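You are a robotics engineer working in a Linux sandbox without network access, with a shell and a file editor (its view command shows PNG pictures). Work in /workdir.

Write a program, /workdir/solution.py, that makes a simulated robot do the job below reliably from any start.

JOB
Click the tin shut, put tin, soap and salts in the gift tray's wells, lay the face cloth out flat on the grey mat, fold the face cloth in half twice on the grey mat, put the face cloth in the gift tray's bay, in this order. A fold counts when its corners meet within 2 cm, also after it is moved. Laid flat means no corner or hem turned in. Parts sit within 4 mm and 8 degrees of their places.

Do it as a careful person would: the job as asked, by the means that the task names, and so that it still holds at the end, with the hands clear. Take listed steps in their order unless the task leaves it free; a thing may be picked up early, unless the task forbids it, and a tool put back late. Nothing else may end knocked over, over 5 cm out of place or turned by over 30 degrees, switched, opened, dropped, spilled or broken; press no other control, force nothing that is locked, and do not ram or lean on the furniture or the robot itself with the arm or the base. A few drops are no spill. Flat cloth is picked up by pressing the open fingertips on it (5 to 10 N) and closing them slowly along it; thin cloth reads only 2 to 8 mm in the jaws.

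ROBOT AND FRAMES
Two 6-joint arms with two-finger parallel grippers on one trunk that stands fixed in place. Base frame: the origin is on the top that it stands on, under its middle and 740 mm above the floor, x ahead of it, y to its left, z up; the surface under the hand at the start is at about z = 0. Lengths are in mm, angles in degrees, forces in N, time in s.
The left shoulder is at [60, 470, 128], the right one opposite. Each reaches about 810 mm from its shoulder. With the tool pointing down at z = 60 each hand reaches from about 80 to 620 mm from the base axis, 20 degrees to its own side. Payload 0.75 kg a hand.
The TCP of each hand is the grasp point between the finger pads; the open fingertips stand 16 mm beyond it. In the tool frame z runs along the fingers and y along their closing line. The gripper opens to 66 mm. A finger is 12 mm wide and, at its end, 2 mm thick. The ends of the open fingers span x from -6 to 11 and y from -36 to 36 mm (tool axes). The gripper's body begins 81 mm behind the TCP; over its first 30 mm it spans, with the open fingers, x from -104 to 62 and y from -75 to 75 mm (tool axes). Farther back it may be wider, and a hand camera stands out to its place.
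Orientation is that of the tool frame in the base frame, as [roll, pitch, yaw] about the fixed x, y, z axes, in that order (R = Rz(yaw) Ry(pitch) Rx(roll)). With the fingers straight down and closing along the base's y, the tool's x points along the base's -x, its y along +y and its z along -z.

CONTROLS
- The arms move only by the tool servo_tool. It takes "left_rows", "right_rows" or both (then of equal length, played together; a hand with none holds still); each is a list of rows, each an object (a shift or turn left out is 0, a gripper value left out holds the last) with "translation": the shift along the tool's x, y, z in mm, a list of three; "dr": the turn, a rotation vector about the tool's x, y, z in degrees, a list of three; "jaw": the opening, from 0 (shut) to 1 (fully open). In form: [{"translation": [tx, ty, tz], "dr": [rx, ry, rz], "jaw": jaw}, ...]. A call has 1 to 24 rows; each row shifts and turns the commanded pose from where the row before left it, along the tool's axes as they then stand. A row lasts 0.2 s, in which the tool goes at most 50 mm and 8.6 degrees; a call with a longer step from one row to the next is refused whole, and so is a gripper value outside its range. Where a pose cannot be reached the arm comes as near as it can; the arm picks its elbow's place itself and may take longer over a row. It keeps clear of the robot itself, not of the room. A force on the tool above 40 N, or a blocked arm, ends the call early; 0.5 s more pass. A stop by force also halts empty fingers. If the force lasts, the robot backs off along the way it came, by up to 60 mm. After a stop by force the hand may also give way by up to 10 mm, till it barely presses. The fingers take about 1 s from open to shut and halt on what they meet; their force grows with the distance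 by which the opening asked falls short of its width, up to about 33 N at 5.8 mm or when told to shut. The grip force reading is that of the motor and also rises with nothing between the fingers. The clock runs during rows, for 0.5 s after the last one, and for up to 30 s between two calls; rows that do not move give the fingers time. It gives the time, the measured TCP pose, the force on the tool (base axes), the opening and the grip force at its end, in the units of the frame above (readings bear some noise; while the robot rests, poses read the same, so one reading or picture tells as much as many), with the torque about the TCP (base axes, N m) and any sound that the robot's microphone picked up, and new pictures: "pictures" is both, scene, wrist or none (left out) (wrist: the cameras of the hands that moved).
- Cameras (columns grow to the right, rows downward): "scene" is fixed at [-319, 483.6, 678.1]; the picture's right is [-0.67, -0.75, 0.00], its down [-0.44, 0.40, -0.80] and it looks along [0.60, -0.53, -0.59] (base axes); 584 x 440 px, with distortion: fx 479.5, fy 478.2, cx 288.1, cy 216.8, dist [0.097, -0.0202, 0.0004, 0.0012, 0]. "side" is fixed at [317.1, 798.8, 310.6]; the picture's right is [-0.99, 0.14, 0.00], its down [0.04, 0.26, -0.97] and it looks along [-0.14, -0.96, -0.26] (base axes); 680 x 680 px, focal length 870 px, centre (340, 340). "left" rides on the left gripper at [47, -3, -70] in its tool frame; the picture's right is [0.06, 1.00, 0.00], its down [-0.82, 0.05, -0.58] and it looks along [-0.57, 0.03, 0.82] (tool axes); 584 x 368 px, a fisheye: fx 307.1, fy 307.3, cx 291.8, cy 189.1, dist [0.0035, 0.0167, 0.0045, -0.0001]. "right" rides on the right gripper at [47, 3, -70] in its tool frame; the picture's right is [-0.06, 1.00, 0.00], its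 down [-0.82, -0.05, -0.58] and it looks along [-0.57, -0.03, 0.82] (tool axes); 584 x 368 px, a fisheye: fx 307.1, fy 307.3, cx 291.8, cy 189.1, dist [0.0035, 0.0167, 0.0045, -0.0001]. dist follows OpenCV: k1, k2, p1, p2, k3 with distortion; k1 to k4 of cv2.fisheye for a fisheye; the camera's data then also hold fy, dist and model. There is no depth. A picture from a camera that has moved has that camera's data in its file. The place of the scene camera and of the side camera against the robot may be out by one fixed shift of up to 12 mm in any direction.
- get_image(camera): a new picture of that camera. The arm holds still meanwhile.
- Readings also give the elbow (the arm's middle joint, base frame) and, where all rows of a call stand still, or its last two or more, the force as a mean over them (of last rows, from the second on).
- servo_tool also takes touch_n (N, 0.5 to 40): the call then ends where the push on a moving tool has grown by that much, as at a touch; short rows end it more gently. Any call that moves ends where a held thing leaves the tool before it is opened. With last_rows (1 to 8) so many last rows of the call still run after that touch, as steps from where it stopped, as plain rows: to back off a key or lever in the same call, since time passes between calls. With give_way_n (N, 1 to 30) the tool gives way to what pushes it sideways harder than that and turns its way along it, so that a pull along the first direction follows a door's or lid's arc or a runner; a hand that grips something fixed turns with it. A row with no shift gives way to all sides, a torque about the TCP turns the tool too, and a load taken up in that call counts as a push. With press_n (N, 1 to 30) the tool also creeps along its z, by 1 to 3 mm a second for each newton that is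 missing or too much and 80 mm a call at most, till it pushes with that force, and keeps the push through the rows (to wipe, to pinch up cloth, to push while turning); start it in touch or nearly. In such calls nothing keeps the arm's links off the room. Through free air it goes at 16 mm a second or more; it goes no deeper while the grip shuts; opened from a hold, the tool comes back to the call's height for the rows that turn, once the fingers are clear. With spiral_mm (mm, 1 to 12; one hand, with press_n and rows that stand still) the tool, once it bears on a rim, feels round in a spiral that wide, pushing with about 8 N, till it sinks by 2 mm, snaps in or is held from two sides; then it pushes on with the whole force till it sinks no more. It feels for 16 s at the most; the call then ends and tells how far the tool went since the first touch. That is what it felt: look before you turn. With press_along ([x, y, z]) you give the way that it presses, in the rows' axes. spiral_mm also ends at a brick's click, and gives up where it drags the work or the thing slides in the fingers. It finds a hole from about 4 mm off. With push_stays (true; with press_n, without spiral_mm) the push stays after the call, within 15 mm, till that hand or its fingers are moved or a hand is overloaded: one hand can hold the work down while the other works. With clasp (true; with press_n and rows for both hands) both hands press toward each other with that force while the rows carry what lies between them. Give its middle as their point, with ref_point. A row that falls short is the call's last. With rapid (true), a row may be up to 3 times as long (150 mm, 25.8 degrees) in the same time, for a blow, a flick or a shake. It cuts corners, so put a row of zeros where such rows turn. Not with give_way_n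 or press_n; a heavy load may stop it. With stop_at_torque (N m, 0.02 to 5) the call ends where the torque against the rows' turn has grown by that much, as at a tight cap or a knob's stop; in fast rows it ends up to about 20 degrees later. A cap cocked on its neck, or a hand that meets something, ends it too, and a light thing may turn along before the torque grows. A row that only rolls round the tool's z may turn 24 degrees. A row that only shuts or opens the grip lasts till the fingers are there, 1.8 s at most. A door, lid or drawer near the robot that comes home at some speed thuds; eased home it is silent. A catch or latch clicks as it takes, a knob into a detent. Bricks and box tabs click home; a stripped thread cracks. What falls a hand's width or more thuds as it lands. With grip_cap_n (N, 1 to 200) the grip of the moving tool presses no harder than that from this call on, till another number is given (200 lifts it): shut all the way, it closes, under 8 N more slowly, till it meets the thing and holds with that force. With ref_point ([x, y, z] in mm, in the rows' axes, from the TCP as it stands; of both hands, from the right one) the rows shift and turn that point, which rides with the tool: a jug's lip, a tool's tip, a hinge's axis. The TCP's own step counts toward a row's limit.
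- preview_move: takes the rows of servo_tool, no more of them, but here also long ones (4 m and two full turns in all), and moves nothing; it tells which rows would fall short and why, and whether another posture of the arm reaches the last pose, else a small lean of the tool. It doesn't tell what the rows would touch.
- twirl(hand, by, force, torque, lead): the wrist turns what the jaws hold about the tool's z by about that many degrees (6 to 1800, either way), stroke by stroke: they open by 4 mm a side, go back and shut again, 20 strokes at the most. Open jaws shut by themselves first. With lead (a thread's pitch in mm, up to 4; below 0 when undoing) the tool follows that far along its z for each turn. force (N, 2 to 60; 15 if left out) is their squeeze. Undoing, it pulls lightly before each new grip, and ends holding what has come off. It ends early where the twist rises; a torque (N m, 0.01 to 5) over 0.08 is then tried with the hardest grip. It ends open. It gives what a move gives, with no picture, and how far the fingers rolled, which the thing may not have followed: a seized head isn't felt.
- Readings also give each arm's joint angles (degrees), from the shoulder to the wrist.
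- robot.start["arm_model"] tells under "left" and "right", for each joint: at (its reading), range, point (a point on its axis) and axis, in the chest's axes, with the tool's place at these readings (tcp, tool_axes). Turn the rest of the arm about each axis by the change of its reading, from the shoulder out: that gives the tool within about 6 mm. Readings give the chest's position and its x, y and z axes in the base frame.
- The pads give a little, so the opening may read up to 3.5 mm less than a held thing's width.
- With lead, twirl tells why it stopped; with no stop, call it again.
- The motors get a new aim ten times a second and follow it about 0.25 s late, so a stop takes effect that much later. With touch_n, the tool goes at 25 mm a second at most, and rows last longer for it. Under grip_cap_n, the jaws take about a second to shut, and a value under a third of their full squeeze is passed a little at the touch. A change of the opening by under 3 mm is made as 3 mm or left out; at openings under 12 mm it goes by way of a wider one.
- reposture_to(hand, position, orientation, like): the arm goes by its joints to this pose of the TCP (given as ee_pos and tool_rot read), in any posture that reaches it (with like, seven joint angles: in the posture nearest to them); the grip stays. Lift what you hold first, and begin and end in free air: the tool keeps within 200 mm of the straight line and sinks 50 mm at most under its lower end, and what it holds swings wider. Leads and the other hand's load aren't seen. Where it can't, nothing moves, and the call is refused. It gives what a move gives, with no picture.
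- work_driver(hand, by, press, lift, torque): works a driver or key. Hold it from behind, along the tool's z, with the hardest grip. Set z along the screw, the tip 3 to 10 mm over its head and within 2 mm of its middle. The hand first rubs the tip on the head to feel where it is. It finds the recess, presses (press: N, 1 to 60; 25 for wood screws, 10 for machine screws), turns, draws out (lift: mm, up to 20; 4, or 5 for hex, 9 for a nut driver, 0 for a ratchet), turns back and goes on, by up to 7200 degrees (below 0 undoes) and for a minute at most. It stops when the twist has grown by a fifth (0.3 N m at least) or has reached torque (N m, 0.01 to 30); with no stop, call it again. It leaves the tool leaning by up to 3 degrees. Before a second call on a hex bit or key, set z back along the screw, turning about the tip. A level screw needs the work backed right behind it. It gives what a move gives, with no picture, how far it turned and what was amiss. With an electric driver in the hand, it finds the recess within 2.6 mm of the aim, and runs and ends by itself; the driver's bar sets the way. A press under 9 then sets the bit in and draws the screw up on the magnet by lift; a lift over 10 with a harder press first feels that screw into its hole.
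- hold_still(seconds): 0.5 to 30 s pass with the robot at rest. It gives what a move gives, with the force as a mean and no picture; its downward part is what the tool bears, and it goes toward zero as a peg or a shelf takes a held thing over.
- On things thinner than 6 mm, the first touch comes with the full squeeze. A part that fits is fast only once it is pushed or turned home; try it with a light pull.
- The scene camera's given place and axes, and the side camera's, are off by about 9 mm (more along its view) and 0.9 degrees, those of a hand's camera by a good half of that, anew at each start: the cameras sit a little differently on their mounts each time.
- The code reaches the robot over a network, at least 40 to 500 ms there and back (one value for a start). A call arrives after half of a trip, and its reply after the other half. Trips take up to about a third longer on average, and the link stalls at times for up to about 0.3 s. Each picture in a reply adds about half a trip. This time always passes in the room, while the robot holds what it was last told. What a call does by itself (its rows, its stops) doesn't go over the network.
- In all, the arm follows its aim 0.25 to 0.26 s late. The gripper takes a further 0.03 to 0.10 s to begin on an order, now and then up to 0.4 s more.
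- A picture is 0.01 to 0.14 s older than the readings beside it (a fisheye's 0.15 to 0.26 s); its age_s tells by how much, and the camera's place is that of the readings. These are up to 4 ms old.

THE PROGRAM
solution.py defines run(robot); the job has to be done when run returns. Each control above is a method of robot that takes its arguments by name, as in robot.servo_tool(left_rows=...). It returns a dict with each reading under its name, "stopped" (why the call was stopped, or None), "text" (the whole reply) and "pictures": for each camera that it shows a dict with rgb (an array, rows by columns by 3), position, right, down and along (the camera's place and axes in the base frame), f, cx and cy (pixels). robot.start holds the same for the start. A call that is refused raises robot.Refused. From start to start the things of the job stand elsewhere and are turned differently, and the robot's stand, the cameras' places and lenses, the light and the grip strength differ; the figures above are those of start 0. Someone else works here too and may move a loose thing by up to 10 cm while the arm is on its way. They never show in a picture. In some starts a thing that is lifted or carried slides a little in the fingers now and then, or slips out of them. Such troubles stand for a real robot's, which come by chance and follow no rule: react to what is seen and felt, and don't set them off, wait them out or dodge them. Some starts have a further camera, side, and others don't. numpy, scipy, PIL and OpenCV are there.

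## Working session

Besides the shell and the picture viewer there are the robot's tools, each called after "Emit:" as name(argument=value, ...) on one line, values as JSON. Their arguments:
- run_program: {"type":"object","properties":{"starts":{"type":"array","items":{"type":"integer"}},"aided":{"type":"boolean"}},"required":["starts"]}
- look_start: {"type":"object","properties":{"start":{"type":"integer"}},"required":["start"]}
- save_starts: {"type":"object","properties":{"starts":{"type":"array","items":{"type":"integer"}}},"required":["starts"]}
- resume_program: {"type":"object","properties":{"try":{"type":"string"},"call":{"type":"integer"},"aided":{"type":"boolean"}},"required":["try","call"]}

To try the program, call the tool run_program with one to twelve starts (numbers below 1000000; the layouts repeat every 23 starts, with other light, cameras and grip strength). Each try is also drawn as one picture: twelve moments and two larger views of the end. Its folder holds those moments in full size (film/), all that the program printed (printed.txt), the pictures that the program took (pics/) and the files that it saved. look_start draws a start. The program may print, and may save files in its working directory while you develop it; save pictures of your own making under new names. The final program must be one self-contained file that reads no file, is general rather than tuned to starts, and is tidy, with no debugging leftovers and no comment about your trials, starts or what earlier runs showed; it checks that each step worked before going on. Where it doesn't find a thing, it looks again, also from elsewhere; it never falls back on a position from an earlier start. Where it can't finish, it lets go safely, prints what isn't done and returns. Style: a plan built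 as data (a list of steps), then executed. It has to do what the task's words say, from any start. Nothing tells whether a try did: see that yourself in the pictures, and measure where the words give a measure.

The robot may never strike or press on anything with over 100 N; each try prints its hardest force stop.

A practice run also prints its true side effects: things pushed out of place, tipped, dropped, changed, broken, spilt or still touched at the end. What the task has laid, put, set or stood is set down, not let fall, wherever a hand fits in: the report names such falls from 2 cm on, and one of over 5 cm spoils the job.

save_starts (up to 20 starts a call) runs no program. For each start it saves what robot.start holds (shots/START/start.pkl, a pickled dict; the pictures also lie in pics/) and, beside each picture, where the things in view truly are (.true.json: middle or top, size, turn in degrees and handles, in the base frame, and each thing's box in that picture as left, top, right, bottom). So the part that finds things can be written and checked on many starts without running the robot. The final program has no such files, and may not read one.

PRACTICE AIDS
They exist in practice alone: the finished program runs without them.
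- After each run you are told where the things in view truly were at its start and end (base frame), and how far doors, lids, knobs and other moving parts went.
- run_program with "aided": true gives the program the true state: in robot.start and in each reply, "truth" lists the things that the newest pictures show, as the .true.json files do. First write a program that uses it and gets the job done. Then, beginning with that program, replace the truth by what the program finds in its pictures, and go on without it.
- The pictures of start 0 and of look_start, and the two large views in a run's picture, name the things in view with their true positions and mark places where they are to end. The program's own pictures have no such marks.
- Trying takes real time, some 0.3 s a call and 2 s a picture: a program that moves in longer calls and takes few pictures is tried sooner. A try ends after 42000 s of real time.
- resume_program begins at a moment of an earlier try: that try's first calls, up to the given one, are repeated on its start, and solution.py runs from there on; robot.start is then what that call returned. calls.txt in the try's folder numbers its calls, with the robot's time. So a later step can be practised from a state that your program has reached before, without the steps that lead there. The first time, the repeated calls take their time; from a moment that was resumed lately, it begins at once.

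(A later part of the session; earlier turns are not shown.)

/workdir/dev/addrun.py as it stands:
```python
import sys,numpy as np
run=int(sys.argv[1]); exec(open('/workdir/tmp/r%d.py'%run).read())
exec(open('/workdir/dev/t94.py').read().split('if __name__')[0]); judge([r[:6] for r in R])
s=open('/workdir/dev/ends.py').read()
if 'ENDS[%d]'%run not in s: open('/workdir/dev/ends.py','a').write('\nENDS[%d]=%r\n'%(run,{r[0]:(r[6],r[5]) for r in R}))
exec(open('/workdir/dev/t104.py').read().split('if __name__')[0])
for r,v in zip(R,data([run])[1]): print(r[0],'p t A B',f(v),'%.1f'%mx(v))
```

```bash
cd /workdir; cat > tmp/r105.py <<'E'
R=[
(736,(278,174,147),(277,48),(215,89,147),(156,126),[[288,288,27],[288,297,11],[293,288,9],[296,271,9]],(302,199)),
(737,(256,136,88),(148,73),(151,146,88),(152,216),[[236,196,31],[227,204,22],[239,206,17],[229,196,10]],(295,132)),
(738,(286,260,31),(173,315),(237,353,31),(295,390),[[233,245,33],[222,249,22],[225,242,14],[226,233,11]],(313,221)),
(739,(250,194,-96),(362,250),(355,177,-95),(347,108),[[160,267,38],[156,280,31],[167,279,21],[156,271,10]],(207,196)),
(740,(196,212,-86),(297,289),(301,214,-86),(307,144),[[93,264,29],[90,277,20],[92,269,13],[92,257,9]],(152,197)),
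(741,(287,223,105),(201,131),(183,203,105),(165,270),[[254,274,34],[247,282,22],[257,288,16],[260,278,9]],(324,221)),
(742,(234,189,-172),(315,93),(241,84,-172),(172,74),[[158,279,29],[153,279,19],[165,290,12],[163,276,10]],(233,226)),
(743,(253,185,-175),(330,86),(254,77,-175),(186,73),[[181,278,28],[177,287,16],[186,288,11],[184,271,9]],(249,216)),
(744,(262,70,39),(143,111),(203,157,39),(255,201),[[305,113,30],[312,124,20],[309,115,14],[306,112,9]],(293,29)),
(745,(255,218,-136),(377,190),(324,138,-136),(274,89),[[240,325,26],[245,340,15],[230,331,13],[227,327,9]],(224,242)),
(746,(269,206,-8),(219,321),(291,309,-8),(359,300),[[208,229,31],[199,233,15],[212,241,14],[220,235,9]],(256,155)),
(747,(263,170,-39),(277,294),(335,249,-39),(388,205),[[242,218,36],[245,227,18],[253,220,11],[239,213,12]],(238,132)),
]
E
python3 dev/addrun.py 105; for d in runs/105_start*; do echo "$d: $(cat $d/printed.txt | tail -2 | tr '\n' ' ')"; done
```

```text
736 wells [0.8 0.6 0.7] soap turn 0 | corners planar 27.2 3d 27.3 to mean 15.7 outside bay -35
737 wells [0.4 1.  0.8] soap turn 0 | corners planar 14.1 3d 22.1 to mean 8.3 outside bay -31
738 wells [1.7 1.5 1.6] soap turn 0 | corners planar 16.5 3d 26.0 to mean 9.3 outside bay -38
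739 wells [0.6 1.1 0.8] soap turn 1 | corners planar 13.9 3d 28.6 to mean 8.7 outside bay -28
740 wells [2.8 2.  0.4] soap turn 0 | corners planar 20.1 3d 22.9 to mean 10.4 outside bay -32
741 wells [1.  0.7 1. ] soap turn 0 | corners planar 14.3 3d 26.0 to mean 7.9 outside bay -33
742 wells [0.4 1.2 1.6] soap turn 0 | corners planar 16.3 3d 21.4 to mean 10.4 outside bay -34
743 wells [1.3 2.2 0.6] soap turn 0 | corners planar 17.5 3d 20.5 to mean 10.2 outside bay -36
744 wells [0.8 2.3 1. ] soap turn 0 | corners planar 13.4 3d 21.0 to mean 8.9 outside bay -31
745 wells [1.7 1.2 0.1] soap turn 0 | corners planar 22.2 3d 23.0 to mean 13.3 outside bay -26
746 wells [1.7 1.  0.4] soap turn 0 | corners planar 21.1 3d 25.8 to mean 10.9 outside bay -31
747 wells [0.8 1.  0.9] soap turn 0 | corners planar 15.7 3d 27.4 to mean 8.7 outside bay -29
736 p t A B   6 -13  -7   6  12 -13 27.2
737 p t A B  -1  -2  -8   9  10  10 14.1
738 p t A B   7   7  -9   7   8   4 16.5
739 p t A B  -2  -3 -12   7  10   9 13.9
740 p t A B   7  -1 -13   4  12  -1 20.1
741 p t A B  -4  -8  -9   6  10  -2 14.3
742 p t A B  -3  -9  -1   5  14   4 16.3
743 p t A B   3  -6  -9   4  17   2 17.5
744 p t A B   4  -4 -12   5   4  -1 13.4
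745 p t A B  13   6 -13   9   5  -1 22.2
746 p t A B -10 -10  -2  10   4  -9 21.1
747 p t A B   2  -6  -8   5  15   4 15.7
runs/105_start736: 
runs/105_start737: 
runs/105_start738: 
runs/105_start739: 
runs/105_start740: 
runs/105_start741: 
runs/105_start742: 
runs/105_start743: 
runs/105_start744: 
runs/105_start745: 
runs/105_start746: 
runs/105_start747: 
```

```bash
cd /workdir
wc src/*; cat src/i_folder.py
```

```text
   298   1377  11820 src/a_base.py
    95    546   4966 src/b_rig.py
   229   1401  11398 src/c_edges.py
   252   1512  12987 src/d_world.py
   196   1122  10264 src/e_cloth_view.py
   149    897   7472 src/f_parts_view.py
   395   2311  20309 src/g_packer.py
   310   2147  17828 src/h_hands.py
   335   2066  18103 src/i_folder.py
    61    303   2766 src/z_plan.py
  2320  13682 117913 total


# ---------------------------------------------------------------- laying out, folding and packing the cloth

class Folder:
    """The steps with the face cloth."""

    SKEW, OVER_RIGHT, OVER_LEFT, ASIDE = 7.2, 5.5, -2.5, -2.2
    NEAR_X, LEFT_Y = 150.0, -44.0
    BITE, PRESS = 19, 13
    LIFTING = ((2, 40), (0, 97), (-20, 159), (-45, 212))
    LAYING = ((133, 204), (133, 146), (119, 115), (80, 75), (40, 35), (14, 9), (0, 0))
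    TURNING_OUT = [[(28, 112, 33), (80, 68, 34), (128, 26, 44)]]
    SMOOTHING = [[(85, 85, 27), (22, 22, 24)], [(85, 85, 25.5), (22, 22, 22.5)]]

    def __init__(self, world, packer):
        self.world, self.packer, self.hands = world, packer, Hands(world)
        self.left, self.right = world.arms
        self.goal = self.view = None
        self.folds = 0

    # ------------------------------------------------------------ room on the mat

    def tray_edge(self):
        """How far to the right the tray reaches."""
        return carry(self.world.tray, raised(box_corners((0, 0), TRAY_SIZE), 0))[:, 1].min()

    def make_room(self):
        """Choose the cloth's place on the mat, clear of the mast's foot, and slide the tray off it if need be."""
        mat, slack = self.world.mat[:2, 3], (np.array(MAT_SIZE) - CLOTH_SIDE) / 2 - 14
        beside = self.tray_edge() - CLOTH_SIDE / 2 - 18
        self.goal = np.clip([215, beside if -186 < beside < -150 else -150], mat - slack, mat + slack)
        if norm(self.goal + [-CLOTH_SIDE / 2, CLOTH_SIDE / 2]) < 55:
            self.goal[1] = mat[1] - slack[1]
        lack = self.goal[1] - beside
        if lack > 3:
            self.packer.slide_tray(self.world.tray[:2, 3] + [0, lack + 25])

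    # ------------------------------------------------------------ seeing

    def find(self, point=None, height=CLOTH_HEIGHT, scale=1.0, first=None):
        """Look at the cloth where it is expected, else all over the table."""
        spots = [(self.right, self.goal + offset) for offset in ([80, -280], [0, 0], [220, -100], [120, -450])]
        spots += [(self.left, self.world.tray[:2, 3]), (self.left, np.array([400.0, 150.0]))]
        for arm, spot in ([] if point is None else [(first or self.right, point)]) + spots:
            self.view = self.hands.view(arm, spot, height, scale)
            if self.view is not None:
                return self.view
            scale = 1.0
        raise Trouble("the face cloth could not be found")

    def lies_flat(self):
        sheet = self.view.sheet
        print("!  sheet %.2f" % (self.view.area / CLOTH_SIDE ** 2), sheet.sides.round(), "%.1f" % sheet.misfit, self.view.whole, tell(self))  # DEBUG
        return self.view.open.mean() > 0.93 and sheet.misfit < 13 and np.abs(sheet.sides - CLOTH_SIDE).max() < 12

    def lies_as_strip(self):
        strip = self.view.sheet
        print("!  strip", strip.sides.round(), "%.1f" % strip.misfit)  # DEBUG
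        return strip.misfit < 24 and 115 < strip.size[0] < 165 and 260 < strip.size[1] < 310

    def lies_as_square(self):
        square = self.view.sheet
        print("!  square", square.sides.round(), "%.1f" % square.misfit)  # DEBUG
        return square.misfit < 28 and 110 < square.size.min() and square.size.max() < 170

    def lies_in_bay(self):
        outline = carry(inverse(self.world.tray), raised(self.view.outline, 0))
        return np.percentile(outside_box(outline, BAY_CENTRE, BAY_SIZE), 95) < 6

    def next_action(self):
        """Look at the cloth afresh and tell which action its state calls for."""
        self.find(None if self.view is None else self.view.middle, LAYER * 2 ** self.folds - 3)
        if self.folds == 2 and self.lies_in_bay():
            return self.packer.put_tray_back
        if outside_box(carry(inverse(self.world.tray), raised(self.view.middle, 0)), (0, 0), TRAY_SIZE) < 0:
            raise Trouble("the face cloth lies across the gift tray")
        if self.folds and self.lies_as_square():
            self.folds = 2
            return self.pack
        if self.folds and self.lies_as_strip():
            return self.fold_twice
        return self.lay_flat

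    def clean_corners(self):
        corners = [corner for corner in self.view.corners() if corner.flaw < 6]
        print("   corners", [(c.point.round(), round(c.inward), round(float(c.flaw), 1)) for c in corners])  # DEBUG
        return corners

    def left_reaches(self, corner):
        return self.hands.leaned(self.left, stance(corner.inside(24), 0, -90), most=30) is not None

    def overhang(self, sheet):
        return outside_box(carry(inverse(self.world.mat), raised(sheet.corners, 0)), (0, 0), MAT_SIZE).max()

    # ------------------------------------------------------------ laying out

    def draw_out(self):
        """Draw the heap by its best corner to the far left of the mat."""
        end = np.array([425.0, min(max(self.goal[1] + 115, -25), self.tray_edge() - 30)])
        corners = self.clean_corners()
        if corners:
            start = min(corners, key=lambda corner: corner.flaw + norm(corner.point - end) / 40).inside(22)
        else:
            start = self.view.front(unit(end - self.view.middle), 18)
        self.hands.slide({self.right: (start, end)})
        self.find(end + unit(start - end) * 150)

    def swing_round(self):
        """Draw the corner that is to lie near and left toward its place, which frees the corner next to it."""
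        end = np.array([190.0, self.goal[1] + 115])
        start = min(self.clean_corners(), key=lambda corner: norm(corner.point - end)).inside(22)
        print("!  swing", start.round(), end.round())  # DEBUG
        self.hands.slide({self.right: (start, end)})
        self.find(self.goal + [60, -20])

    def near_hem(self):
        """Two neighbouring corners, left and right, by which both hands can draw the cloth to its place."""
        pairs = [(a, b) for a, b in product(self.clean_corners(), repeat=2)
                 if 200 < norm(a.point - b.point) < 295 and 62 < bearing(a.point - b.point) < 150
                 and (self.view.middle - a.point) @ across(b.point - a.point) > 0 and self.left_reaches(a)]
        return min(pairs, default=None,
                   key=lambda pair: pair[0].flaw + pair[1].flaw + abs(bearing(pair[0].point - pair[1].point) - 90) / 3)

    def spread(self, hem):
        """Draw the hem taut and square to the mat, then toward the robot."""
        starts = [corner.inside(24) for corner in hem]
        ends = np.array([102.0, self.goal[1]]) + [[0, 133], [0, -128]]
        x = max(min(start[0] for start in starts) - 10, ends[0][0])
        self.hands.slide({arm: (start, np.array([x, end[1]]), end)
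                          for arm, start, end in zip((self.left, self.right), starts, ends)})
        self.find(self.goal)

    def free_run(self, start, way, most):
        """How far a fingertip can draw the cloth that way before it nears the tray, the robot or the table's ends."""
        for length in range(0, int(most), 5):
            point = start + way * (length + 5)
            if (point[0] > 530 and way[0] > 0 or point[0] < (110 if point[1] > -130 else 40) and way[0] < 0
                    or point[1] > self.tray_edge() - 28 and way[1] > 0 or point[1] < -490 and way[1] < 0
                    or not 175 < norm(point - self.right.base) < 660):
                return length
        return most

    def draw(self, way, length):
        start = self.view.front(way, 18)
        shift = way * self.free_run(start, way, length)
        print("!  draw", start.round(), shift.round())  # DEBUG
        self.hands.slide({self.right: (start, start + shift)})
        self.find(self.view.middle + shift)

    def move_by(self, shift):
        """Draw the flat cloth by a shift, or by as much of it as there is room for."""
        def gain(way):
            wanted = max(shift @ way, 0)
            return wanted ** 2 - (wanted - min(self.free_run(self.view.front(way, 18), way, wanted), wanted)) ** 2

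        way = max((heading(bearing(shift) + more) for more in sorted(range(-60, 61, 15), key=abs)), key=gain)
        self.draw(way, shift @ way + 8)

    def unroll(self):
        """Draw the cloth away from what is turned under, which rolls out behind it."""
        square = self.view.full_square()
        rim = np.vstack([line_edge(a, b, 10)[:, :2] for a, b in zip(square, np.roll(square, -1, 0))] + [square])
        lack = np.maximum(outside_polygon(rim, self.view.outline), 0.1)
        way = -unit(lack ** 2 @ (rim - square.mean(0)))
        length = 2 * lack.max() + 90
        short = length - self.free_run(self.view.front(way, 18), way, length)
        if short > 30:
            self.draw(-way, short)
        self.draw(way, length)

    def lay_flat(self):
        self.folds = 0
        self.find()
        for share in (0.8, 0.45, 0.45, 0.35):
            if self.view.area > share * CLOTH_SIDE ** 2:
                return self.smooth()
            self.draw_out()
        raise DeadEnd("the face cloth would not open")

    def smooth(self):
        spread, areas = False, []
        for attempt in range(8):
            areas.append(self.view.area / CLOTH_SIDE ** 2)
            if attempt >= 4 and areas[-1] < min(areas[-4] + 0.04, 0.7):
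                raise DeadEnd("the face cloth would not open")
            if self.lies_flat():
                sheet = self.view.sheet
                shift, askew = self.goal - sheet.middle, abs(bearing(sheet.ahead))
                print("!  place", shift.round(), round(askew), round(self.overhang(sheet)))  # DEBUG
                if askew < 11 and np.all(np.abs(shift) < [32, 22]) and self.overhang(sheet) < 3 * attempt + 2:
                    return
                if askew < 7:
                    self.move_by(shift)
                elif shift[0] < -45 and self.left_reaches(sheet.corner(2)):
                    self.spread((sheet.corner(2), sheet.corner(3)))
                else:
                    self.move_by(shift + [90, 0])
            elif self.near_hem() and not spread:
                self.spread(self.near_hem())
                spread = True
            elif attempt == 0 and self.clean_corners():
                self.swing_round()
            else:
                self.unroll()
        raise Trouble("the face cloth would not lie flat")

    # ------------------------------------------------------------ folding

    def fold_once(self):
        """Turn the far hem over toward the robot, askew by what the second fold will take back."""
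        sheet = self.view.sheet
        far_right, far_left, near_left, near_right = sheet.corners
        side = unit(near_left - near_right)
        way, twist = across(side), math.degrees((self.OVER_LEFT - self.OVER_RIGHT) / CLOTH_SIDE)
        draw, leftward = self.NEAR_X - min(near_left[0], near_right[0]) - Hem.DRAG, sheet.middle[1] + 146
        bias = side * (self.SKEW + 0.025 * leftward) - way * (0.06 * leftward + 0.035 * (draw - 36))
        hems = [Hem(arm, corners, lying, 25, 1, bias + way * over, twist) for arm, corners, lying, over in (
            (self.left, (far_left, far_right), (near_left, near_right), self.OVER_LEFT),
            (self.right, (far_right, far_left), (near_right, near_left), self.OVER_RIGHT))]
        self.hands.turn_over(hems, draw)
        self.folds = 1
        self.find(hems[0].lying - side * 140 - way * 70, 2 * LAYER - 3, 0.8)
        if not self.lies_as_strip():
            raise Trouble("the first fold's corners do not meet")

    def line_up(self):
        """Draw the strip to the right, where the hand that folds it has room to lean clear of the mast and the tray."""
        strip = self.view.sheet
        left_y = max(self.LEFT_Y, self.world.mat[1, 3] - MAT_SIZE[1] / 2 + 205)
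        shift = np.array([0, left_y - strip.corners[1:3, 1].mean()])
        if shift[1] < -16:
            start = self.view.front(unit(shift), 30)
            self.hands.slide({self.right: (start, start + shift)}, height=2 * LAYER + 3)
            self.find(strip.middle + shift, 2 * LAYER - 3, 0.8)
            print("!  lined", shift.round(), (self.view.middle - strip.middle).round(), tell(self))  # DEBUG
            if not self.lies_as_strip():
                raise Trouble("the first fold has come apart")

    def fold_twice(self):
        """Turn the strip's right end over onto its left end, so that the first fold comes to lie on itself."""
        self.line_up()
        strip = self.view.sheet
        far_right, far_left, near_left, near_right = strip.corners
        aside = self.ASIDE + np.clip(strip.sides[1] - strip.sides[3], -8, 8)
        hem = Hem(self.right, (near_right, far_right), (near_left, far_left), 50, 2, strip.ahead * aside,
                  length=strip.size[1])
        self.hands.turn_over([hem], min(near_left[1] + 70 - self.tray_edge(), near_right[1] + 335, 50))
        self.folds = 2
        self.hands.wipe(hem)
        self.find(hem.lying + (hem.along - hem.way) * 70, 3 * LAYER, 0.65)
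        if not self.lies_as_square():
            raise Trouble("the second fold's corners do not meet")

    def stroke_top(self, lines, lean=0):
        """Stroke the folded cloth along lines that are given from its open corner, and look at it again."""
        square, lines = self.view.sheet, np.array(lines)
        self.hands.stroke(self.right, np.dstack([square.from_open_corner(lines[..., :2]), lines[..., 2]]), lean)
        self.find(square.middle, 3 * LAYER, 0.65)
        if not self.lies_as_square():
            raise Trouble("the second fold has come apart")

    def neaten(self):
        """Turn out a corner that is rolled back, then stroke the top layer's slack toward the open corner."""
        for _ in range(3):
            if not self.view.dog_eared():
                return self.stroke_top(self.SMOOTHING)
            self.stroke_top(self.TURNING_OUT, 25)
        raise Trouble("a corner of the face cloth stays rolled back")

    # ------------------------------------------------------------ packing

    def corner_grip(self, square):
        """A pose that pinches an open edge beside the four corners, and the way from there into the cloth."""
        corner, arm = square.corners[2], self.left
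        legs = unit(square.corners[[1, 3]] - corner)
        for side, tilt, flip in product((1, 0), sorted(range(-28, 29, 4), key=abs), (0, 180)):
            along, inward = legs[side], legs[1 - side]
            point = corner + along * 31 + inward * self.BITE
            pose = swung(stance(point, 0, arm.facing(point, bearing(along) + flip), along * tilt), inward * 13)
            if all(self.hands.fits(arm, shifted(pose, up=up)) for up in (0, 60)):
                return pose, inward
        raise Trouble("the folded face cloth is out of reach")

    def way_into_bay(self, grip, diagonal, middle):
        """A path that lays the hanging cloth along a diagonal of the bay; `middle` is from the grip."""
        tray, choices = self.world.tray, []
        for quarter in range(4):
            spin = bearing(tray[:, 0]) + 45 + 90 * quarter - bearing(diagonal)
            turned = turn([0, 0, spin])[:2, :2]
            point = carry(tray, raised(BAY_CENTRE, 0))[:2] - turned @ middle
            end = stance(point, BAY_FLOOR + 13, self.left.facing(point, grip[3] + spin), turned @ grip[4:])
            wished = [shifted(end, turned @ diagonal * run, rise) for run, rise in self.LAYING]
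            path = [self.hands.leaned(self.left, pose, most=21) for pose in wished]
            if all(pose is not None for pose in path):
                choices.append((abs(end[3] - grip[3]) + 8 * norm(np.subtract(path, wished)[:, 4:]).max(), path))
        if not choices:
            raise Trouble("the bay is out of reach")
        return min(choices, key=lambda choice: choice[0])[1]

    def pack(self):
        """Take the folded cloth by its four corners, so that they stay together, and lay it in the bay."""
        hands, arm, square = self.hands, self.left, self.view.sheet
        self.packer.find_tray()
        corner, diagonal = square.corners[2], unit(square.middle - square.corners[2])
        grip, inward = self.corner_grip(square)
        path = self.way_into_bay(grip, diagonal, square.middle - grip[:2] - inward * 15)
        self.world.park(self.right)
        self.world.travel(arm, shifted(grip, up=60), jaw=FULL_GAP, rest=2, pictures="wrist")
        seen = hands.close_view(arm, 2.5 * LAYER).corner_near(corner, unit(square.corners[[1, 3]] - corner) * 70)
        print("!  stack", grip.round(), None if seen is None else (seen - corner).round(1), uv(self, across(square.ahead), seen))  # DEBUG
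        if seen is None:
            raise Trouble("the folded face cloth is not where it was")
        grip = shifted(grip, seen - corner)
        hands.pinch({arm: grip}, 4, 14, self.PRESS, FULL_GAP)
        print("!  took", arm.gap, (arm.pose() - grip)[:3].round(), tell(self))  # DEBUG
        hands.carry({arm: [hands.reach(arm, shifted(grip, diagonal * run, rise)) for run, rise in self.LIFTING]}, 90)
        print("!  hang", arm.gap, tell(self), path[0].round(), path[-1].round())  # DEBUG
        self.world.travel(arm, path[0], height=212, speed=120)
        hands.carry({arm: path[1:]}, 90)
        print("!  laid", arm.gap, tell(self))  # DEBUG
        hands.rig.stay([arm], 5, jaw=FULL_GAP)
        hands.rise([arm])
        T = turn([0, 0, path[-1][3] - grip[3]])[:2, :2]  # DEBUG
        print("!  free", tell(self, T @ across(square.ahead)))  # DEBUG
        self.find(carry(self.world.tray, raised(BAY_CENTRE, 0))[:2], BAY_FLOOR + 3 * LAYER, 0.65, arm)
        print("!  bay", tell(self, T @ across(square.ahead)), (carry(inverse(self.world.tray), raised(self.view.middle, 0))[:2] - BAY_CENTRE).round())  # DEBUG
        if not self.lies_in_bay():
            raise Trouble("the face cloth does not lie in the bay")

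    def inspect(self):
        if not self.lies_as_square():
            self.find(self.view.middle, BAY_FLOOR + 3 * LAYER, 0.8, self.left)
            if not self.lies_as_square():
                raise Trouble("the face cloth's corners have come apart")
```

```bash
cd /workdir; cat src/z_plan.py; cat dev/t118.py; cat dev/pbuild.sh; head -30 runs/105_start736/calls.txt; ls runs/105_start736
```

```text
# ---------------------------------------------------------------- the plan

Step = namedtuple("Step", "name action mend", defaults=[None])
MOST_MENDS = 4
UNREADABLE = (ValueError, ArithmeticError, IndexError, cv2.error)  # raised by a picture with too little in it


def plan(world):
    """The steps in their order. After a trouble, a step's `mend` tells which action to go on from."""
    packer = Packer(world)
    folder = Folder(world, packer)
    return [
        Step("find the gift tray and the grey mat", world.survey),
        Step("click the tin shut", packer.shut_tin),
        Step("put the tin in its well", partial(packer.fill_well, SHUT_TIN)),
        Step("put the soap in its well", partial(packer.fill_well, SOAP)),
        Step("put the salts in their well", partial(packer.fill_well, SALTS)),
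        Step("make room on the mat", folder.make_room),
        Step("lay the face cloth out flat", folder.lay_flat, folder.next_action),
        Step("fold the face cloth in half", folder.fold_once, folder.next_action),
        Step("fold the face cloth in half again", folder.fold_twice, folder.next_action),
        Step("smooth the folded face cloth", folder.neaten, folder.next_action),
        Step("put the face cloth in the bay", folder.pack, folder.next_action),
        Step("have the gift tray where it stood", packer.put_tray_back),
        Step("have the face cloth still folded", folder.inspect),
    ]


def clear_hands(world):
    """Set down whatever is held, let go, and take both hands up and away."""
    rig = world.rig
    for arm in world.arms:
        if arm.gap > 2 and arm.grip > 2:
            rig.go(arm, shifted(arm.goal, up=min(8 - arm.goal[2], 0)), touch_n=12)
            rig.stay([arm], 3, jaw=min(arm.gap + 30, FULL_GAP))
        if arm.goal[2] < 90:
            rig.go(arm, world.within_reach(arm, shifted(arm.goal, up=95 - arm.goal[2])), speed=100)
    for arm in world.arms[::-1]:
        world.travel(arm, world.rest_pose(arm))


def run(robot):
    world = World(Rig(robot))
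    steps = plan(world)
    index, mends, troubled = 0, 0, False
    while index < len(steps):
        try:
            if troubled:
                index = [step.action for step in steps].index(steps[index].mend())
            steps[index].action()
            index, troubled = index + 1, False
        except (Trouble, robot.Refused, *UNREADABLE) as trouble:
            print("! could not " + steps[index].name + ":", trouble)
            clear_hands(world)
            mends, troubled = mends + 1, True
            if steps[index].mend is None or mends > MOST_MENDS or isinstance(trouble, DeadEnd):
                print("! not done:", "; ".join(step.name for step in steps[index:]))
                return
    clear_hands(world)
import sys,re,glob,numpy as np
exec(open('/workdir/dev/t48.py').read().split('import os')[0])
def nums(s): return [float(x) for x in re.findall(r'-?\d+\.?\d*',s)]
def rows(runs):
  for r in runs:
    for d in sorted(glob.glob('/workdir/runs/%03d_*'%r)):
        T=[l[1:].strip() for l in open(d+'/trace.txt') if l.startswith('!')]; g=lambda t:[l for l in T if l.startswith(t)]
        try:
            st=g('stack')[-1]; br=re.findall(r'\[(.*?)\]',st); grip=nums(br[0]); seen=nums(br[1]); Q=q(st[st.rindex(']'):])
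            i=max(k for k,l in enumerate(T) if l.startswith('stack')); U=T[i:]; h=lambda t:[l for l in U if l.startswith(t)][0]
            tk=h('took'); gap=nums(tk)[0]; sh=nums(re.findall(r'\[(.*?)\]',tk)[0]); TK=four(tk)[1]
            hg=h('hang'); HG=four(hg)[1]; br=re.findall(r'\[(.*?)\]',hg); p0,p1=nums(br[-2]),nums(br[-1])
            la=h('laid'); LA=four(la)[1]; m,B=four(h('bay'))
        except Exception as e: continue
        yield dict(run=r,s=int(d.split('start')[1]),grip=np.array(grip),seen=seen,Q=Q,gap=gap,sh=np.array(sh),TK=TK,HG=HG,hgap=nums(hg)[0],lgap=nums(la)[0],LA=LA,B=B,m=m,p0=np.array(p0),p1=np.array(p1))
R=list(rows([70,71,74,76,83,84,94]))
if __name__=='__main__':
  for r in sorted(R,key=lambda r:(r['B'][3]-r['B'][1:3].mean(0)-r['Q'][3]+r['Q'][1:3].mean(0))[1]):
    Q,B=r['Q'],r['B']; d=(B-B[1:3].mean(0))-(Q-Q[1:3].mean(0))
    print('%2d %3d m%2d|Q%s|d0%s d12%s d3%s|gap %4.1f %4.1f %4.1f|sh%s|z%s|hz%s|lz%s|g%s spin%4.0f ln%s'%(r['run'],r['s'],r['m'],f(Q[:,:2]),f(d[0,:2]),f((d[1]-d[2])[:2]),f(d[3,:2]),r['gap'],r['hgap'],r['lgap'],f(r['sh']),f(r['TK'][:,2]),f(r['HG'][:,2]-r['HG'][3,2])[:-4],f(r['LA'][:,2]),f(r['grip'][3:]),r['p1'][3]-r['grip'][3],f(r['p1'][4:]-r['p0'][4:])))
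#!/bin/bash
# aided build that only listens to the truth (no extra calls): same timing as the final program
cd /workdir; : > tmp/count.txt; dev/build.sh dev/tell.py dev/passive.py dev/w.py dev/snap.py src/z_plan.py dev/e28.py "$@"
1 2.6 s servo_tool
2 5.3 s servo_tool
3 9.7 s servo_tool
4 14.1 s servo_tool
5 18.8 s servo_tool
6 23.4 s servo_tool
7 27.8 s servo_tool
8 33.1 s servo_tool
9 37.4 s servo_tool
10 42.3 s servo_tool
11 48.9 s servo_tool
12 50.3 s servo_tool
13 54.3 s servo_tool
14 60.9 s servo_tool
15 62.9 s servo_tool
16 68.4 s servo_tool
17 70.7 s servo_tool
18 77.2 s servo_tool
19 82.2 s servo_tool
20 87.4 s servo_tool
21 91.5 s servo_tool
22 93.6 s servo_tool
23 94.9 s servo_tool
24 95.9 s servo_tool
25 96.9 s servo_tool
26 98.3 s servo_tool
27 101.9 s servo_tool
28 104.4 s servo_tool
29 105.5 s servo_tool
30 106.6 s servo_tool
calls.txt
film
film.png
pics
printed.txt
solution.py
```

```bash
cd /workdir; cat src/h_hands.py; cat dev/tell.py dev/passive.py dev/w.py dev/snap.py dev/e28.py
```

```text
# ---------------------------------------------------------------- cloth moves

class Hem:
    """One hand's part in a fold. It takes the hem `inset` from a corner, one finger beyond the hem, and turns it
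    over till that corner lies `bias` off the lying one. Both come with their neighbours along their hems."""

    DEPTH, GAP, DRAG, RISE, LEAN, OPEN = 46.0, 60.0, 25.0, 85.0, 45, 40.0
    FLAP, EDGE, SKIM = {1: (0.2, 53.0), 2: (0.15, 41.0)}, {1: 3.0, 2: 15.0}, 3.0

    def __init__(self, arm, corners, lying, inset, layers, bias=(0.0, 0.0), twist=0.0, length=CLOTH_SIDE):
        self.arm, self.inset, self.layers, self.bias, self.length = arm, inset, layers, bias, length
        self.corner, self.along = corners[0], unit(corners[1] - corners[0])
        self.lying, self.lying_along = lying[0], unit(lying[1] - lying[0])
        self.side = np.sign(across(self.along) @ (self.lying - self.corner))
        self.way = across(self.along) * self.side
        self.twist = twist + wrap(bearing(self.lying_along) - bearing(self.along))
        self.tilt = self.end_tilt = self.lean = 0.0
        self.taut = None

    def upright(self):
        point = self.corner + self.along * self.inset + self.way * (self.DEPTH - self.GAP / 2)
        yaw = bearing(self.along if self.layers == 1 else -self.along)
        return stance(point, 0, self.arm.facing(point, yaw), self.along * self.tilt)

    def grip(self, height=0.0):
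        """The pose for the pinch, leaning so that one finger meets the cloth as the other meets the mat."""
        back = -self.along * height * math.tan(math.radians(self.tilt))
        return swung(shifted(self.upright(), back, height), self.way * (2 + 2.5 * self.layers))

    def drawn(self, draw):
        return shifted(self.upright(), -self.way * draw, LAYER * self.layers + 6)

    def follow(self, corner):
        """Take the lying corner where it is seen. A strip that one hand draws has swung about that hand."""
        if self.layers > 1:
            swing = (self.lying - corner) @ self.along / ((corner - self.taut[:2]) @ self.way)
            self.twist += self.side * math.degrees(swing)
        self.lying = corner

    def end(self):
        """Where to let go. The flap in the jaws grows with what the taut cloth lacks of its length."""
        flap = np.polyval(self.FLAP[self.layers], self.length - (self.lying - self.taut[:2]) @ self.way)
        along = heading(bearing(self.along) + self.twist)
        point = self.lying + self.bias + along * self.inset - across(along) * self.side * flap
        height = LAYER * (self.layers + 1) + self.OPEN / 2 * math.sin(math.radians(self.lean))
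        return stance(point, height, self.taut[3] + self.twist, along * self.end_tilt)

    def arc(self, tenths):
        """Poses along the way over. At the top the fingers keep out of the camera's line to the lying corner;
        then they come to lean so that the flap falls forward."""
        end, aside = self.end(), -self.along * (4 + self.end_tilt / 2) * (self.layers > 1)
        return [swung(self.taut + (end - self.taut) * (1 - math.cos(angle)) / 2
                      + np.r_[0, 0, self.RISE, 0, aside] * math.sin(angle),
                      -self.way * self.lean * np.clip(angle - math.pi / 2, 0, 1))
                for angle in np.multiply(tenths, math.pi / 10)]

    def release(self):
        """The poses by which the open fingers draw out from under the flap."""
        end = self.arc([10])[0]
        out = end - np.r_[50 * tool_frame(end)[:3, 2], 0, 0, 0]
        return [out, swung(shifted(out, up=30), self.way * self.lean)]

    def wipe(self):
        """The poses by which shut fingertips sweep over the flap, just above it, to push out what stands in a ridge."""
        along, end = heading(bearing(self.along) + self.twist), self.end()
        point = self.lying + self.bias + along * 25
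        return [np.r_[point - across(along) * self.side * back, 2 * LAYER * self.layers + up, end[3:]]
                for back, up in ((85, 35), (85, self.SKIM + 5), (80, self.SKIM), (10, self.SKIM), (10, 40))]

    def trial(self, changes):
        other = copy.copy(self)
        vars(other).update(changes)
        return other

    def first_poses(self, draw):
        return [shifted(self.drawn(draw), up=35), self.drawn(draw), self.grip(), self.grip(60)]

    def last_poses(self):
        return self.release() + self.arc((10, 9, 8, 6, 4, 2)) + self.wipe()[::3] * (self.layers > 1)

    def after(self, draw):
        """The hem as it should be after that draw."""
        return self.trial({"taut": self.drawn(draw), "lying": self.lying - self.way * (draw + self.DRAG)})


class Hands:
    """The ways of looking at, sliding, pinching and laying cloth."""

    VIEWS = ((470, 150, -20), (520, -150, -20), (520, 90, -20), (540, -90, -20), (540, 0, -20))
    LEAST_GAP = {1: 2.5, 2: 5.2, 4: 7.5}  # by the number of layers in the jaws
    STARTS = [{"tilt": tilt} for tilt in sorted(range(-36, 37, 4), key=abs)]
    ENDS = [{"lean": lean, "end_tilt": tilt}
            for lean in range(Hem.LEAN, -1, -5) for tilt in sorted(range(-24, 25, 4), key=abs)]

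    def __init__(self, world):
        self.world, self.rig = world, world.rig
        self.left, self.right = world.arms

    def glance(self, arm, point, distance, twist, tilt, height):
        """The cloth in two pictures from one pose, the fingers open and shut, each filling in the other."""
        self.world.park(self.left if arm is self.right else self.right)
        camera = self.world.look(arm, point, distance, twist, tilt, 25)
        if camera is None:
            return None
        self.rig.stay([arm], 6, jaw=0, pictures="wrist")
        shut = self.world.camera(arm)
        darker = cv2.GaussianBlur(brightness(camera.rgb) - brightness(shut.rgb), (0, 0), 1.5) > 30
        hidden = ndimage.binary_dilation(ndimage.binary_opening(darker, iterations=2), iterations=4)
        shut.rgb = np.where(hidden[..., None], camera.rgb, shut.rgb)
        return ClothView(shut, height)

    def view(self, arm, point, height=CLOTH_HEIGHT, scale=1.0):
        """The most complete view that can be had of the cloth near a point; None if it does not show."""
        best = None
        for distance, twist, tilt in self.VIEWS:
            view = self.glance(arm, point, distance * scale, twist, tilt, height)
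            if view is None or view.area < 3000:
                if best is None and view is not None:
                    return None
                continue
            print("   view", view.middle, "area %.2f" % (view.area / CLOTH_SIDE ** 2), "open %.2f" % view.open.mean())  # DEBUG
            best = view if best is None or view.open.mean() > best.open.mean() else best
            if view.whole:
                break
            point = view.middle
        return best

    def fits(self, arm, pose, room=20):
        return self.world.headroom(pose) > 0.3 * room and self.world.can_stand(arm, pose, room)

    def leaned(self, arm, pose, axis=None, most=45):
        """The pose with the least added lean that suits the arm, along `axis` if given; None if there is none."""
        ways = [heading(arm.outward(pose) + more) for more in (0, 45, -45, 90, -90, 135, -135, 180)]
        for lean in range(0, most + 1, 3):
            for way in (ways if axis is None else [axis, -axis])[:None if lean else 1]:
                candidate = pose + np.r_[0, 0, 0, 0, way * lean]
                if self.fits(arm, candidate):
                    return candidate
        return None

    def reach(self, arm, pose, axis=None):
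        found = self.leaned(arm, pose, axis)
        if found is None:
            print("! unreachable", arm.side, pose)  # DEBUG
            raise Trouble("the face cloth is out of the " + arm.side + " hand's reach")
        return found

    def come_down(self, poses, gap, height):
        """Bring the fingertips from above to `height` over their poses."""
        if len(poses) == 1:
            self.world.park(self.left if self.right in poses else self.right)
        return all(self.world.travel(arm, self.reach(arm, shifted(pose, up=60)), jaw=gap, rest=0)
                   for arm, pose in sorted(poses.items(), key=lambda item: item[0] is self.left)) and all(
            self.rig.move({arm: [shifted(pose, up=up)] for arm, pose in poses.items()}, speed=70, rest=0)
            for up in (height + 8, height))

    def rise(self, arms):
        paths = {}
        for arm in arms:
            above = shifted(arm.goal, up=50)
            suited = self.leaned(arm, above) if self.fits(arm, arm.goal) else None
            paths[arm] = [above if suited is None else suited]
        self.rig.move(paths, speed=120, rest=0)

    def slide(self, strokes, force=4.0, height=9):
        """Press shut fingertips on the cloth and draw it along; `strokes` gives each arm's line of points."""
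        for apart in (8, 16, 24, 32):
            paths = {}
            for arm, points in strokes.items():
                side = 1 if arm is self.right else -1
                poses = [stance(point, 0, 90 * side, (-6, apart * side)) if len(strokes) > 1
                         else stance(point, 0, arm.outward(np.mean(points, 0))) for point in points]
                paths[arm] = np.array([self.reach(arm, pose) for pose in poses])
            if len(paths) == 1 or min(room_between(*poses) for poses in zip(*paths.values())) > 15:
                break
        else:
            raise Trouble("the hands have no room side by side")
        if self.come_down({arm: path[0] for arm, path in paths.items()}, 0, height):
            run = np.r_[0, np.cumsum(np.max([norm(np.diff(path[:, :2], axis=0)) for path in paths.values()], 0) + 1)]
            marks = np.r_[np.linspace(0, run[-1], int(np.clip(run[-1] / 18, 3, 16)) + 1)[1:], run[-1]]
            self.rig.play({arm: [None] * 7 + [shifted(np.array([np.interp(mark, run, values) for values in path.T]),
                                                      up=height) for mark in marks]
                           for arm, path in paths.items()}, press_n=force)
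        self.rise(strokes)

    def stroke(self, arm, lines, lean=0):
        """Pass shut fingertips along each line of points in space, without pressing."""
        for line in lines:
            way = unit(line[-1, :2] - line[0, :2])
            poses = [self.reach(arm, stance(point, point[2], arm.outward(line[0]), way * lean)) for point in line]
            self.world.travel(arm, shifted(poses[0], up=30), height=line[0, 2] + 30, jaw=0, rest=0)
            if self.rig.lower(arm, poses[0], (8, 0), rest=0):
                self.rig.go(arm, *poses[1:], speed=45)
            self.rise([arm])
            print("!  stroked", tell(self, getattr(self, "way", None)), trueC(self)[2, :2].round())  # DEBUG

    def pinch(self, grips, layers, height, force, gap):
        """Press the open fingertips down from `height` over their poses and close them slowly on all the layers."""
        down = np.mean([-tool_frame(pose)[2, :3] for pose in grips.values()], 0)
        if all(self.rig.move({arm: [shifted(pose, up=up)] for arm, pose in grips.items()}, speed=70, rest=0)
               for up in (height + 9, height)):
            for still in (7, 3, 3):
                gaps = {arm: min(arm.gap, gap) * np.r_[np.ones(still), 2 / 3, 1 / 3, 0] for arm in grips}
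                if self.rig.stay(grips, still + 4, jaw=gaps, press_n=force, press_along=unit(down).tolist()):
                    break
        if not self.holds(grips, layers):
            raise Trouble("the face cloth was not caught in all its layers")

    def holds(self, arms, layers=1):
        return all(self.LEAST_GAP[layers] < arm.gap < 30 and arm.grip > 2 for arm in arms)

    def carry(self, paths, speed, **options):
        arrived = self.rig.move(paths, speed=speed, **options)
        if not self.holds(paths):
            raise Trouble("the face cloth slipped from the fingers")
        if not arrived:
            raise Trouble("the hand was held up on its way with the face cloth")

    def suit(self, hems, options, poses):
        """Give each hem one of the earliest options whose poses suit its arm and keep the hands apart."""
        fitting = []
        for hem in hems:
            trials = ((rank, option, poses(hem.trial(option))) for rank, option in enumerate(options))
            suited = (trial for trial in trials if all(self.fits(hem.arm, pose) for pose in trial[2]))
            fitting.append(list(islice(suited, 6)))
        for choice in sorted(product(*fitting), key=lambda choice: sum(rank ** 2 for rank, _, _ in choice)):
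            if len(hems) == 1 or min(map(room_between, choice[0][2], choice[1][2])) > 35:
                for hem, (_, option, _) in zip(hems, choice):
                    vars(hem).update(option)
                return True
        return False

    def lay_out_moves(self, hems, draw):
        """Tilt the hands as little, and lean them at the end as far, as may be; the draw, cut short if need be."""
        for draw in np.r_[np.arange(draw, 10, -12), 10]:
            if (self.suit(hems, self.STARTS, lambda hem: hem.first_poses(draw))
                    and self.suit(hems, self.ENDS, lambda hem: hem.after(draw).last_poses())):
                return draw
        raise Trouble("there is no room to fold the face cloth")

    def close_view(self, arm, height):
        """The cloth in the newest picture, from close by; what is dark beyond and between the fingertips is shadow."""
        camera = self.world.camera(arm)
        tips = camera.pixels(carry(arm.true_tool(), TIP + np.outer([-1, 1], [0, arm.gap / 2, 0])))
        rows, columns = np.indices(camera.rgb.shape[:2])
        between = np.abs(columns - tips[:, 0].mean()) < np.ptp(tips[:, 0]) / 2 - 15
        return ClothView(camera, height, between | (rows < tips[:, 1].min() - 20))

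    def sight_corner(self, hem, corner, legs):
        found = self.close_view(hem.arm, Hem.EDGE[hem.layers]).corner_near(corner, legs)
        print("!  corner", None if found is None else (found - corner).round(1))  # DEBUG
        return found

    def aim(self, hems):
        """From the top of the arc, see where the lying corners are; a cloth that has swung round lands askew."""
        seen = [self.sight_corner(hem, hem.lying, (hem.lying_along * 90, -hem.way * 70)) for hem in hems]
        if all(corner is not None for corner in seen):
            swing = (seen[0] - hems[0].lying - seen[-1] + hems[-1].lying) @ hems[0].way
            for hem in hems:
                hem.bias = hem.bias - hems[0].along * 0.36 * np.clip(swing, -14, 14)
        for hem, corner in zip(hems, seen):
            if corner is not None:
                hem.follow(corner)
        if not all(self.fits(hem.arm, pose, 8) for hem in hems for pose in hem.last_poses()):
            self.suit(hems, self.ENDS, Hem.last_poses)
            print("!  resuit", [(h.lean, h.end_tilt) for h in hems])  # DEBUG

    def turn_over(self, hems, draw):
        """Pinch the hems, draw the cloth taut, carry them over onto the lying corners and let the flaps fall."""
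        rig, arms, layers = self.rig, [hem.arm for hem in hems], hems[0].layers
        draw = self.lay_out_moves(hems, draw)
        print("!  plan", round(draw), [(h.tilt, h.lean, h.end_tilt) for h in hems], uv(self, hems[0].way, hems[0].lying))  # DEBUG
        if self.left not in arms:
            self.world.park(self.left)
        for hem in hems[::-1]:
            self.world.travel(hem.arm, hem.grip(60), jaw=Hem.GAP, rest=0)
        rig.move({hem.arm: [hem.grip(45)] for hem in hems}, speed=70, rest=2, pictures="wrist")
        for hem in hems:
            hem.corner = self.sight_corner(hem, hem.corner, (hem.along * 90, hem.way * 60))
            if hem.corner is None:
                raise Trouble("the face cloth is not where it was")
        self.pinch({hem.arm: hem.grip() for hem in hems}, layers, LAYER * layers + 3, 6, Hem.GAP)
        print("!  took", [arm.gap for arm in arms], [(hem.arm.pose() - hem.grip())[:3].round() for hem in hems], uv(self, hems[0].way, hems[0].lying))  # DEBUG
        closer = (hems[-1].grip() - hems[0].grip() - arms[-1].pose() + arms[0].pose())[:2] @ hems[0].along
        for hem in hems:
            hem.inset += closer / 2
        self.carry({hem.arm: [hem.drawn(3), hem.drawn(draw)] for hem in hems}, 70)
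        for hem in hems:
            hem.taut = np.r_[hem.arm.pose()[:3], hem.arm.goal[3:]]
            hem.lying = hem.lying - hem.way * (draw + Hem.DRAG)
        print("!  taut", [hem.taut[:3].round(1) for hem in hems], uv(self, hems[0].way, hems[0].lying))  # DEBUG
        self.carry({hem.arm: hem.arc(range(1, 6)) for hem in hems}, 90, rest=2, pictures="wrist")
        self.aim(hems)
        print("!  apex", ["%.1f" % (hem.length - (hem.lying - hem.taut[:2]) @ hem.way) for hem in hems], uv(self, hems[0].way, hems[0].lying))  # DEBUG
        self.carry({hem.arm: hem.arc(range(6, 10)) for hem in hems}, 80, rest=0)
        self.carry({hem.arm: hem.arc([10]) for hem in hems}, 60)
        print("!  down", [(arm.pose() - arm.goal)[:3].round() for arm in arms], uv(self, hems[0].way, hems[0].lying))  # DEBUG
        rig.stay(arms, 3, jaw=Hem.OPEN)
        print("!  open", uv(self, hems[0].way, hems[0].lying))  # DEBUG
        rig.move({hem.arm: hem.release() for hem in hems}, speed=70, rest=2, pictures="wrist")
        print("!  done", uv(self, hems[0].way, hems[0].lying), tell(self, hems[0].way))  # DEBUG

    def wipe(self, hem):
        poses = hem.wipe()
        self.rig.go(hem.arm, *poses[:2], speed=80, jaw=0)
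        self.rig.go(hem.arm, *poses[2:4], speed=50)
        self.rig.go(hem.arm, poses[4], speed=80, rest=4, jaw=FULL_GAP, pictures="wrist")
        print("!  wiped", uv(self, hem.way, hem.lying), tell(self, hem.way))  # DEBUG

def corners_now(rig,cam='side'):
    r=rig.robot
    o=r.get_image(camera=cam if cam in r.start['pictures'] else 'scene'); t=truth(o,'face cloth')
    if t is None: t=truth(r.get_image(camera='scene'),'face cloth')
    return t
def tell(F,way=None):
    t=corners_now(F.world.rig)
    if t is None: return 'unseen'
    C=np.array(t['own_corners']); print('   cloth',C.astype(int).tolist(),t['lies_open'],t['top_z'])
    D=norm(C[:,None,:2]-C[None,:,:2]); o=t['lies_open']
    if D.max()<120:
        a=np.array([0,1.]) if way is None else way; Q=(C[:,:2]-C[:,:2].mean(0))@np.array([a,-across(a)]).T
        return '<4:%.0f al%s ac%s z%s top%.0f>'%(D.max(),Q[:,0].round().astype(int),Q[:,1].round().astype(int),C[:,2].astype(int),t['top_z'])
    if max(D[1,2],D[0,3])<60: return '<2: %s %s>'%((C[2]-C[1]).astype(int),(C[3]-C[0]).astype(int))
    return '<%.2f %s>'%(o,norm(C-np.roll(C,-1,0)).round().astype(int))

def corners_now(rig,cam=None):
    return getattr(rig.robot,'_cloth',None)

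def trueC(F):
    t=corners_now(F.world.rig); return np.array(t['own_corners'],float) if t else np.zeros((4,3))
def uv(F,way,o=None):
    C=trueC(F); Q=(C[:,:2]-(C[:,:2].mean(0) if o is None else o))@np.array([way,-across(way)]).T
    print('   true',C.astype(int).tolist(),'way',np.round(way,4).tolist(),'o',None if o is None else np.round(o,1).tolist())
    return ' '.join('%d,%d,%d'%(round(a),round(b),round(z)) for (a,b),z in zip(Q,C[:,2]))
def variant():
    import fcntl
    with open('/workdir/tmp/count.txt','a+') as f:
        fcntl.flock(f,fcntl.LOCK_EX); f.seek(0); n=len(f.read()); f.write('x')
    return n

def snap(F,tag):
    import pickle
    W,P=F.world,F.packer; names={TRAY:'TRAY',MAT:'MAT',LID:'LID',TIN:'TIN',SHUT_TIN:'SHUT_TIN',SOAP:'SOAP',SALTS:'SALTS'}
    pickle.dump(dict(n=W.rig.robot.n,arms=[a.__dict__ for a in W.arms],W={names[k]:v for k,v in W.places.items()},P={names[k]:v for k,v in P.places.items()},
        seated=[names[k] for k in P.seated],F={k:v for k,v in F.__dict__.items() if v is None or isinstance(v,(np.ndarray,float,int))},
        view=None if F.view is None else {k:v for k,v in F.view.__dict__.items() if k!='camera'}),open('snap_%s.pkl'%tag,'wb'))
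    print('   snap',tag,W.rig.robot.n)
def restore(robot,run,s,tag):
    import pickle
    d=pickle.load(open('/workdir/runs/%03d_start%d/snap_%s.pkl'%(run,s,tag),'rb')); rig=Rig.__new__(Rig); rig.robot,rig.reply,rig.snaps=robot,robot.start,0
    rig.left,rig.right=Arm.__new__(Arm),Arm.__new__(Arm)
    for a,x in zip((rig.left,rig.right),d['arms']): a.__dict__=x; a.update(robot.start)
    W=World(rig); g=globals(); W.places={g[k]:v for k,v in d['W'].items()}; P=Packer(W); P.places={g[k]:v for k,v in d['P'].items()}; P.seated={g[k] for k in d['seated']}
    F=Folder(W,P); F.__dict__.update(d['F'])
    if d['view']: F.view=ClothView.__new__(ClothView); F.view.__dict__=d['view']
    return F

_plan=plan
def plan(W):
    steps=_plan(W); F=steps[6].action.__self__; n=variant(); print('! V',n,*VARY(n)); out=[]
    for k,name in ((6,'lay_flat'),(7,'fold_once'),(8,'fold_twice'),(9,'neaten'),(10,'pack')):
        def wrapped(k=k,f=getattr(F,name)):
            snap(F,str(k)); print('! step',f.__name__[:3],'%.0f'%W.rig.reply['time_s']) if k==6 else 0; f()
        setattr(F,name,wrapped); steps[k]=steps[k]._replace(action=wrapped)
    return steps
VARY=lambda n:()
ECHO=0
```

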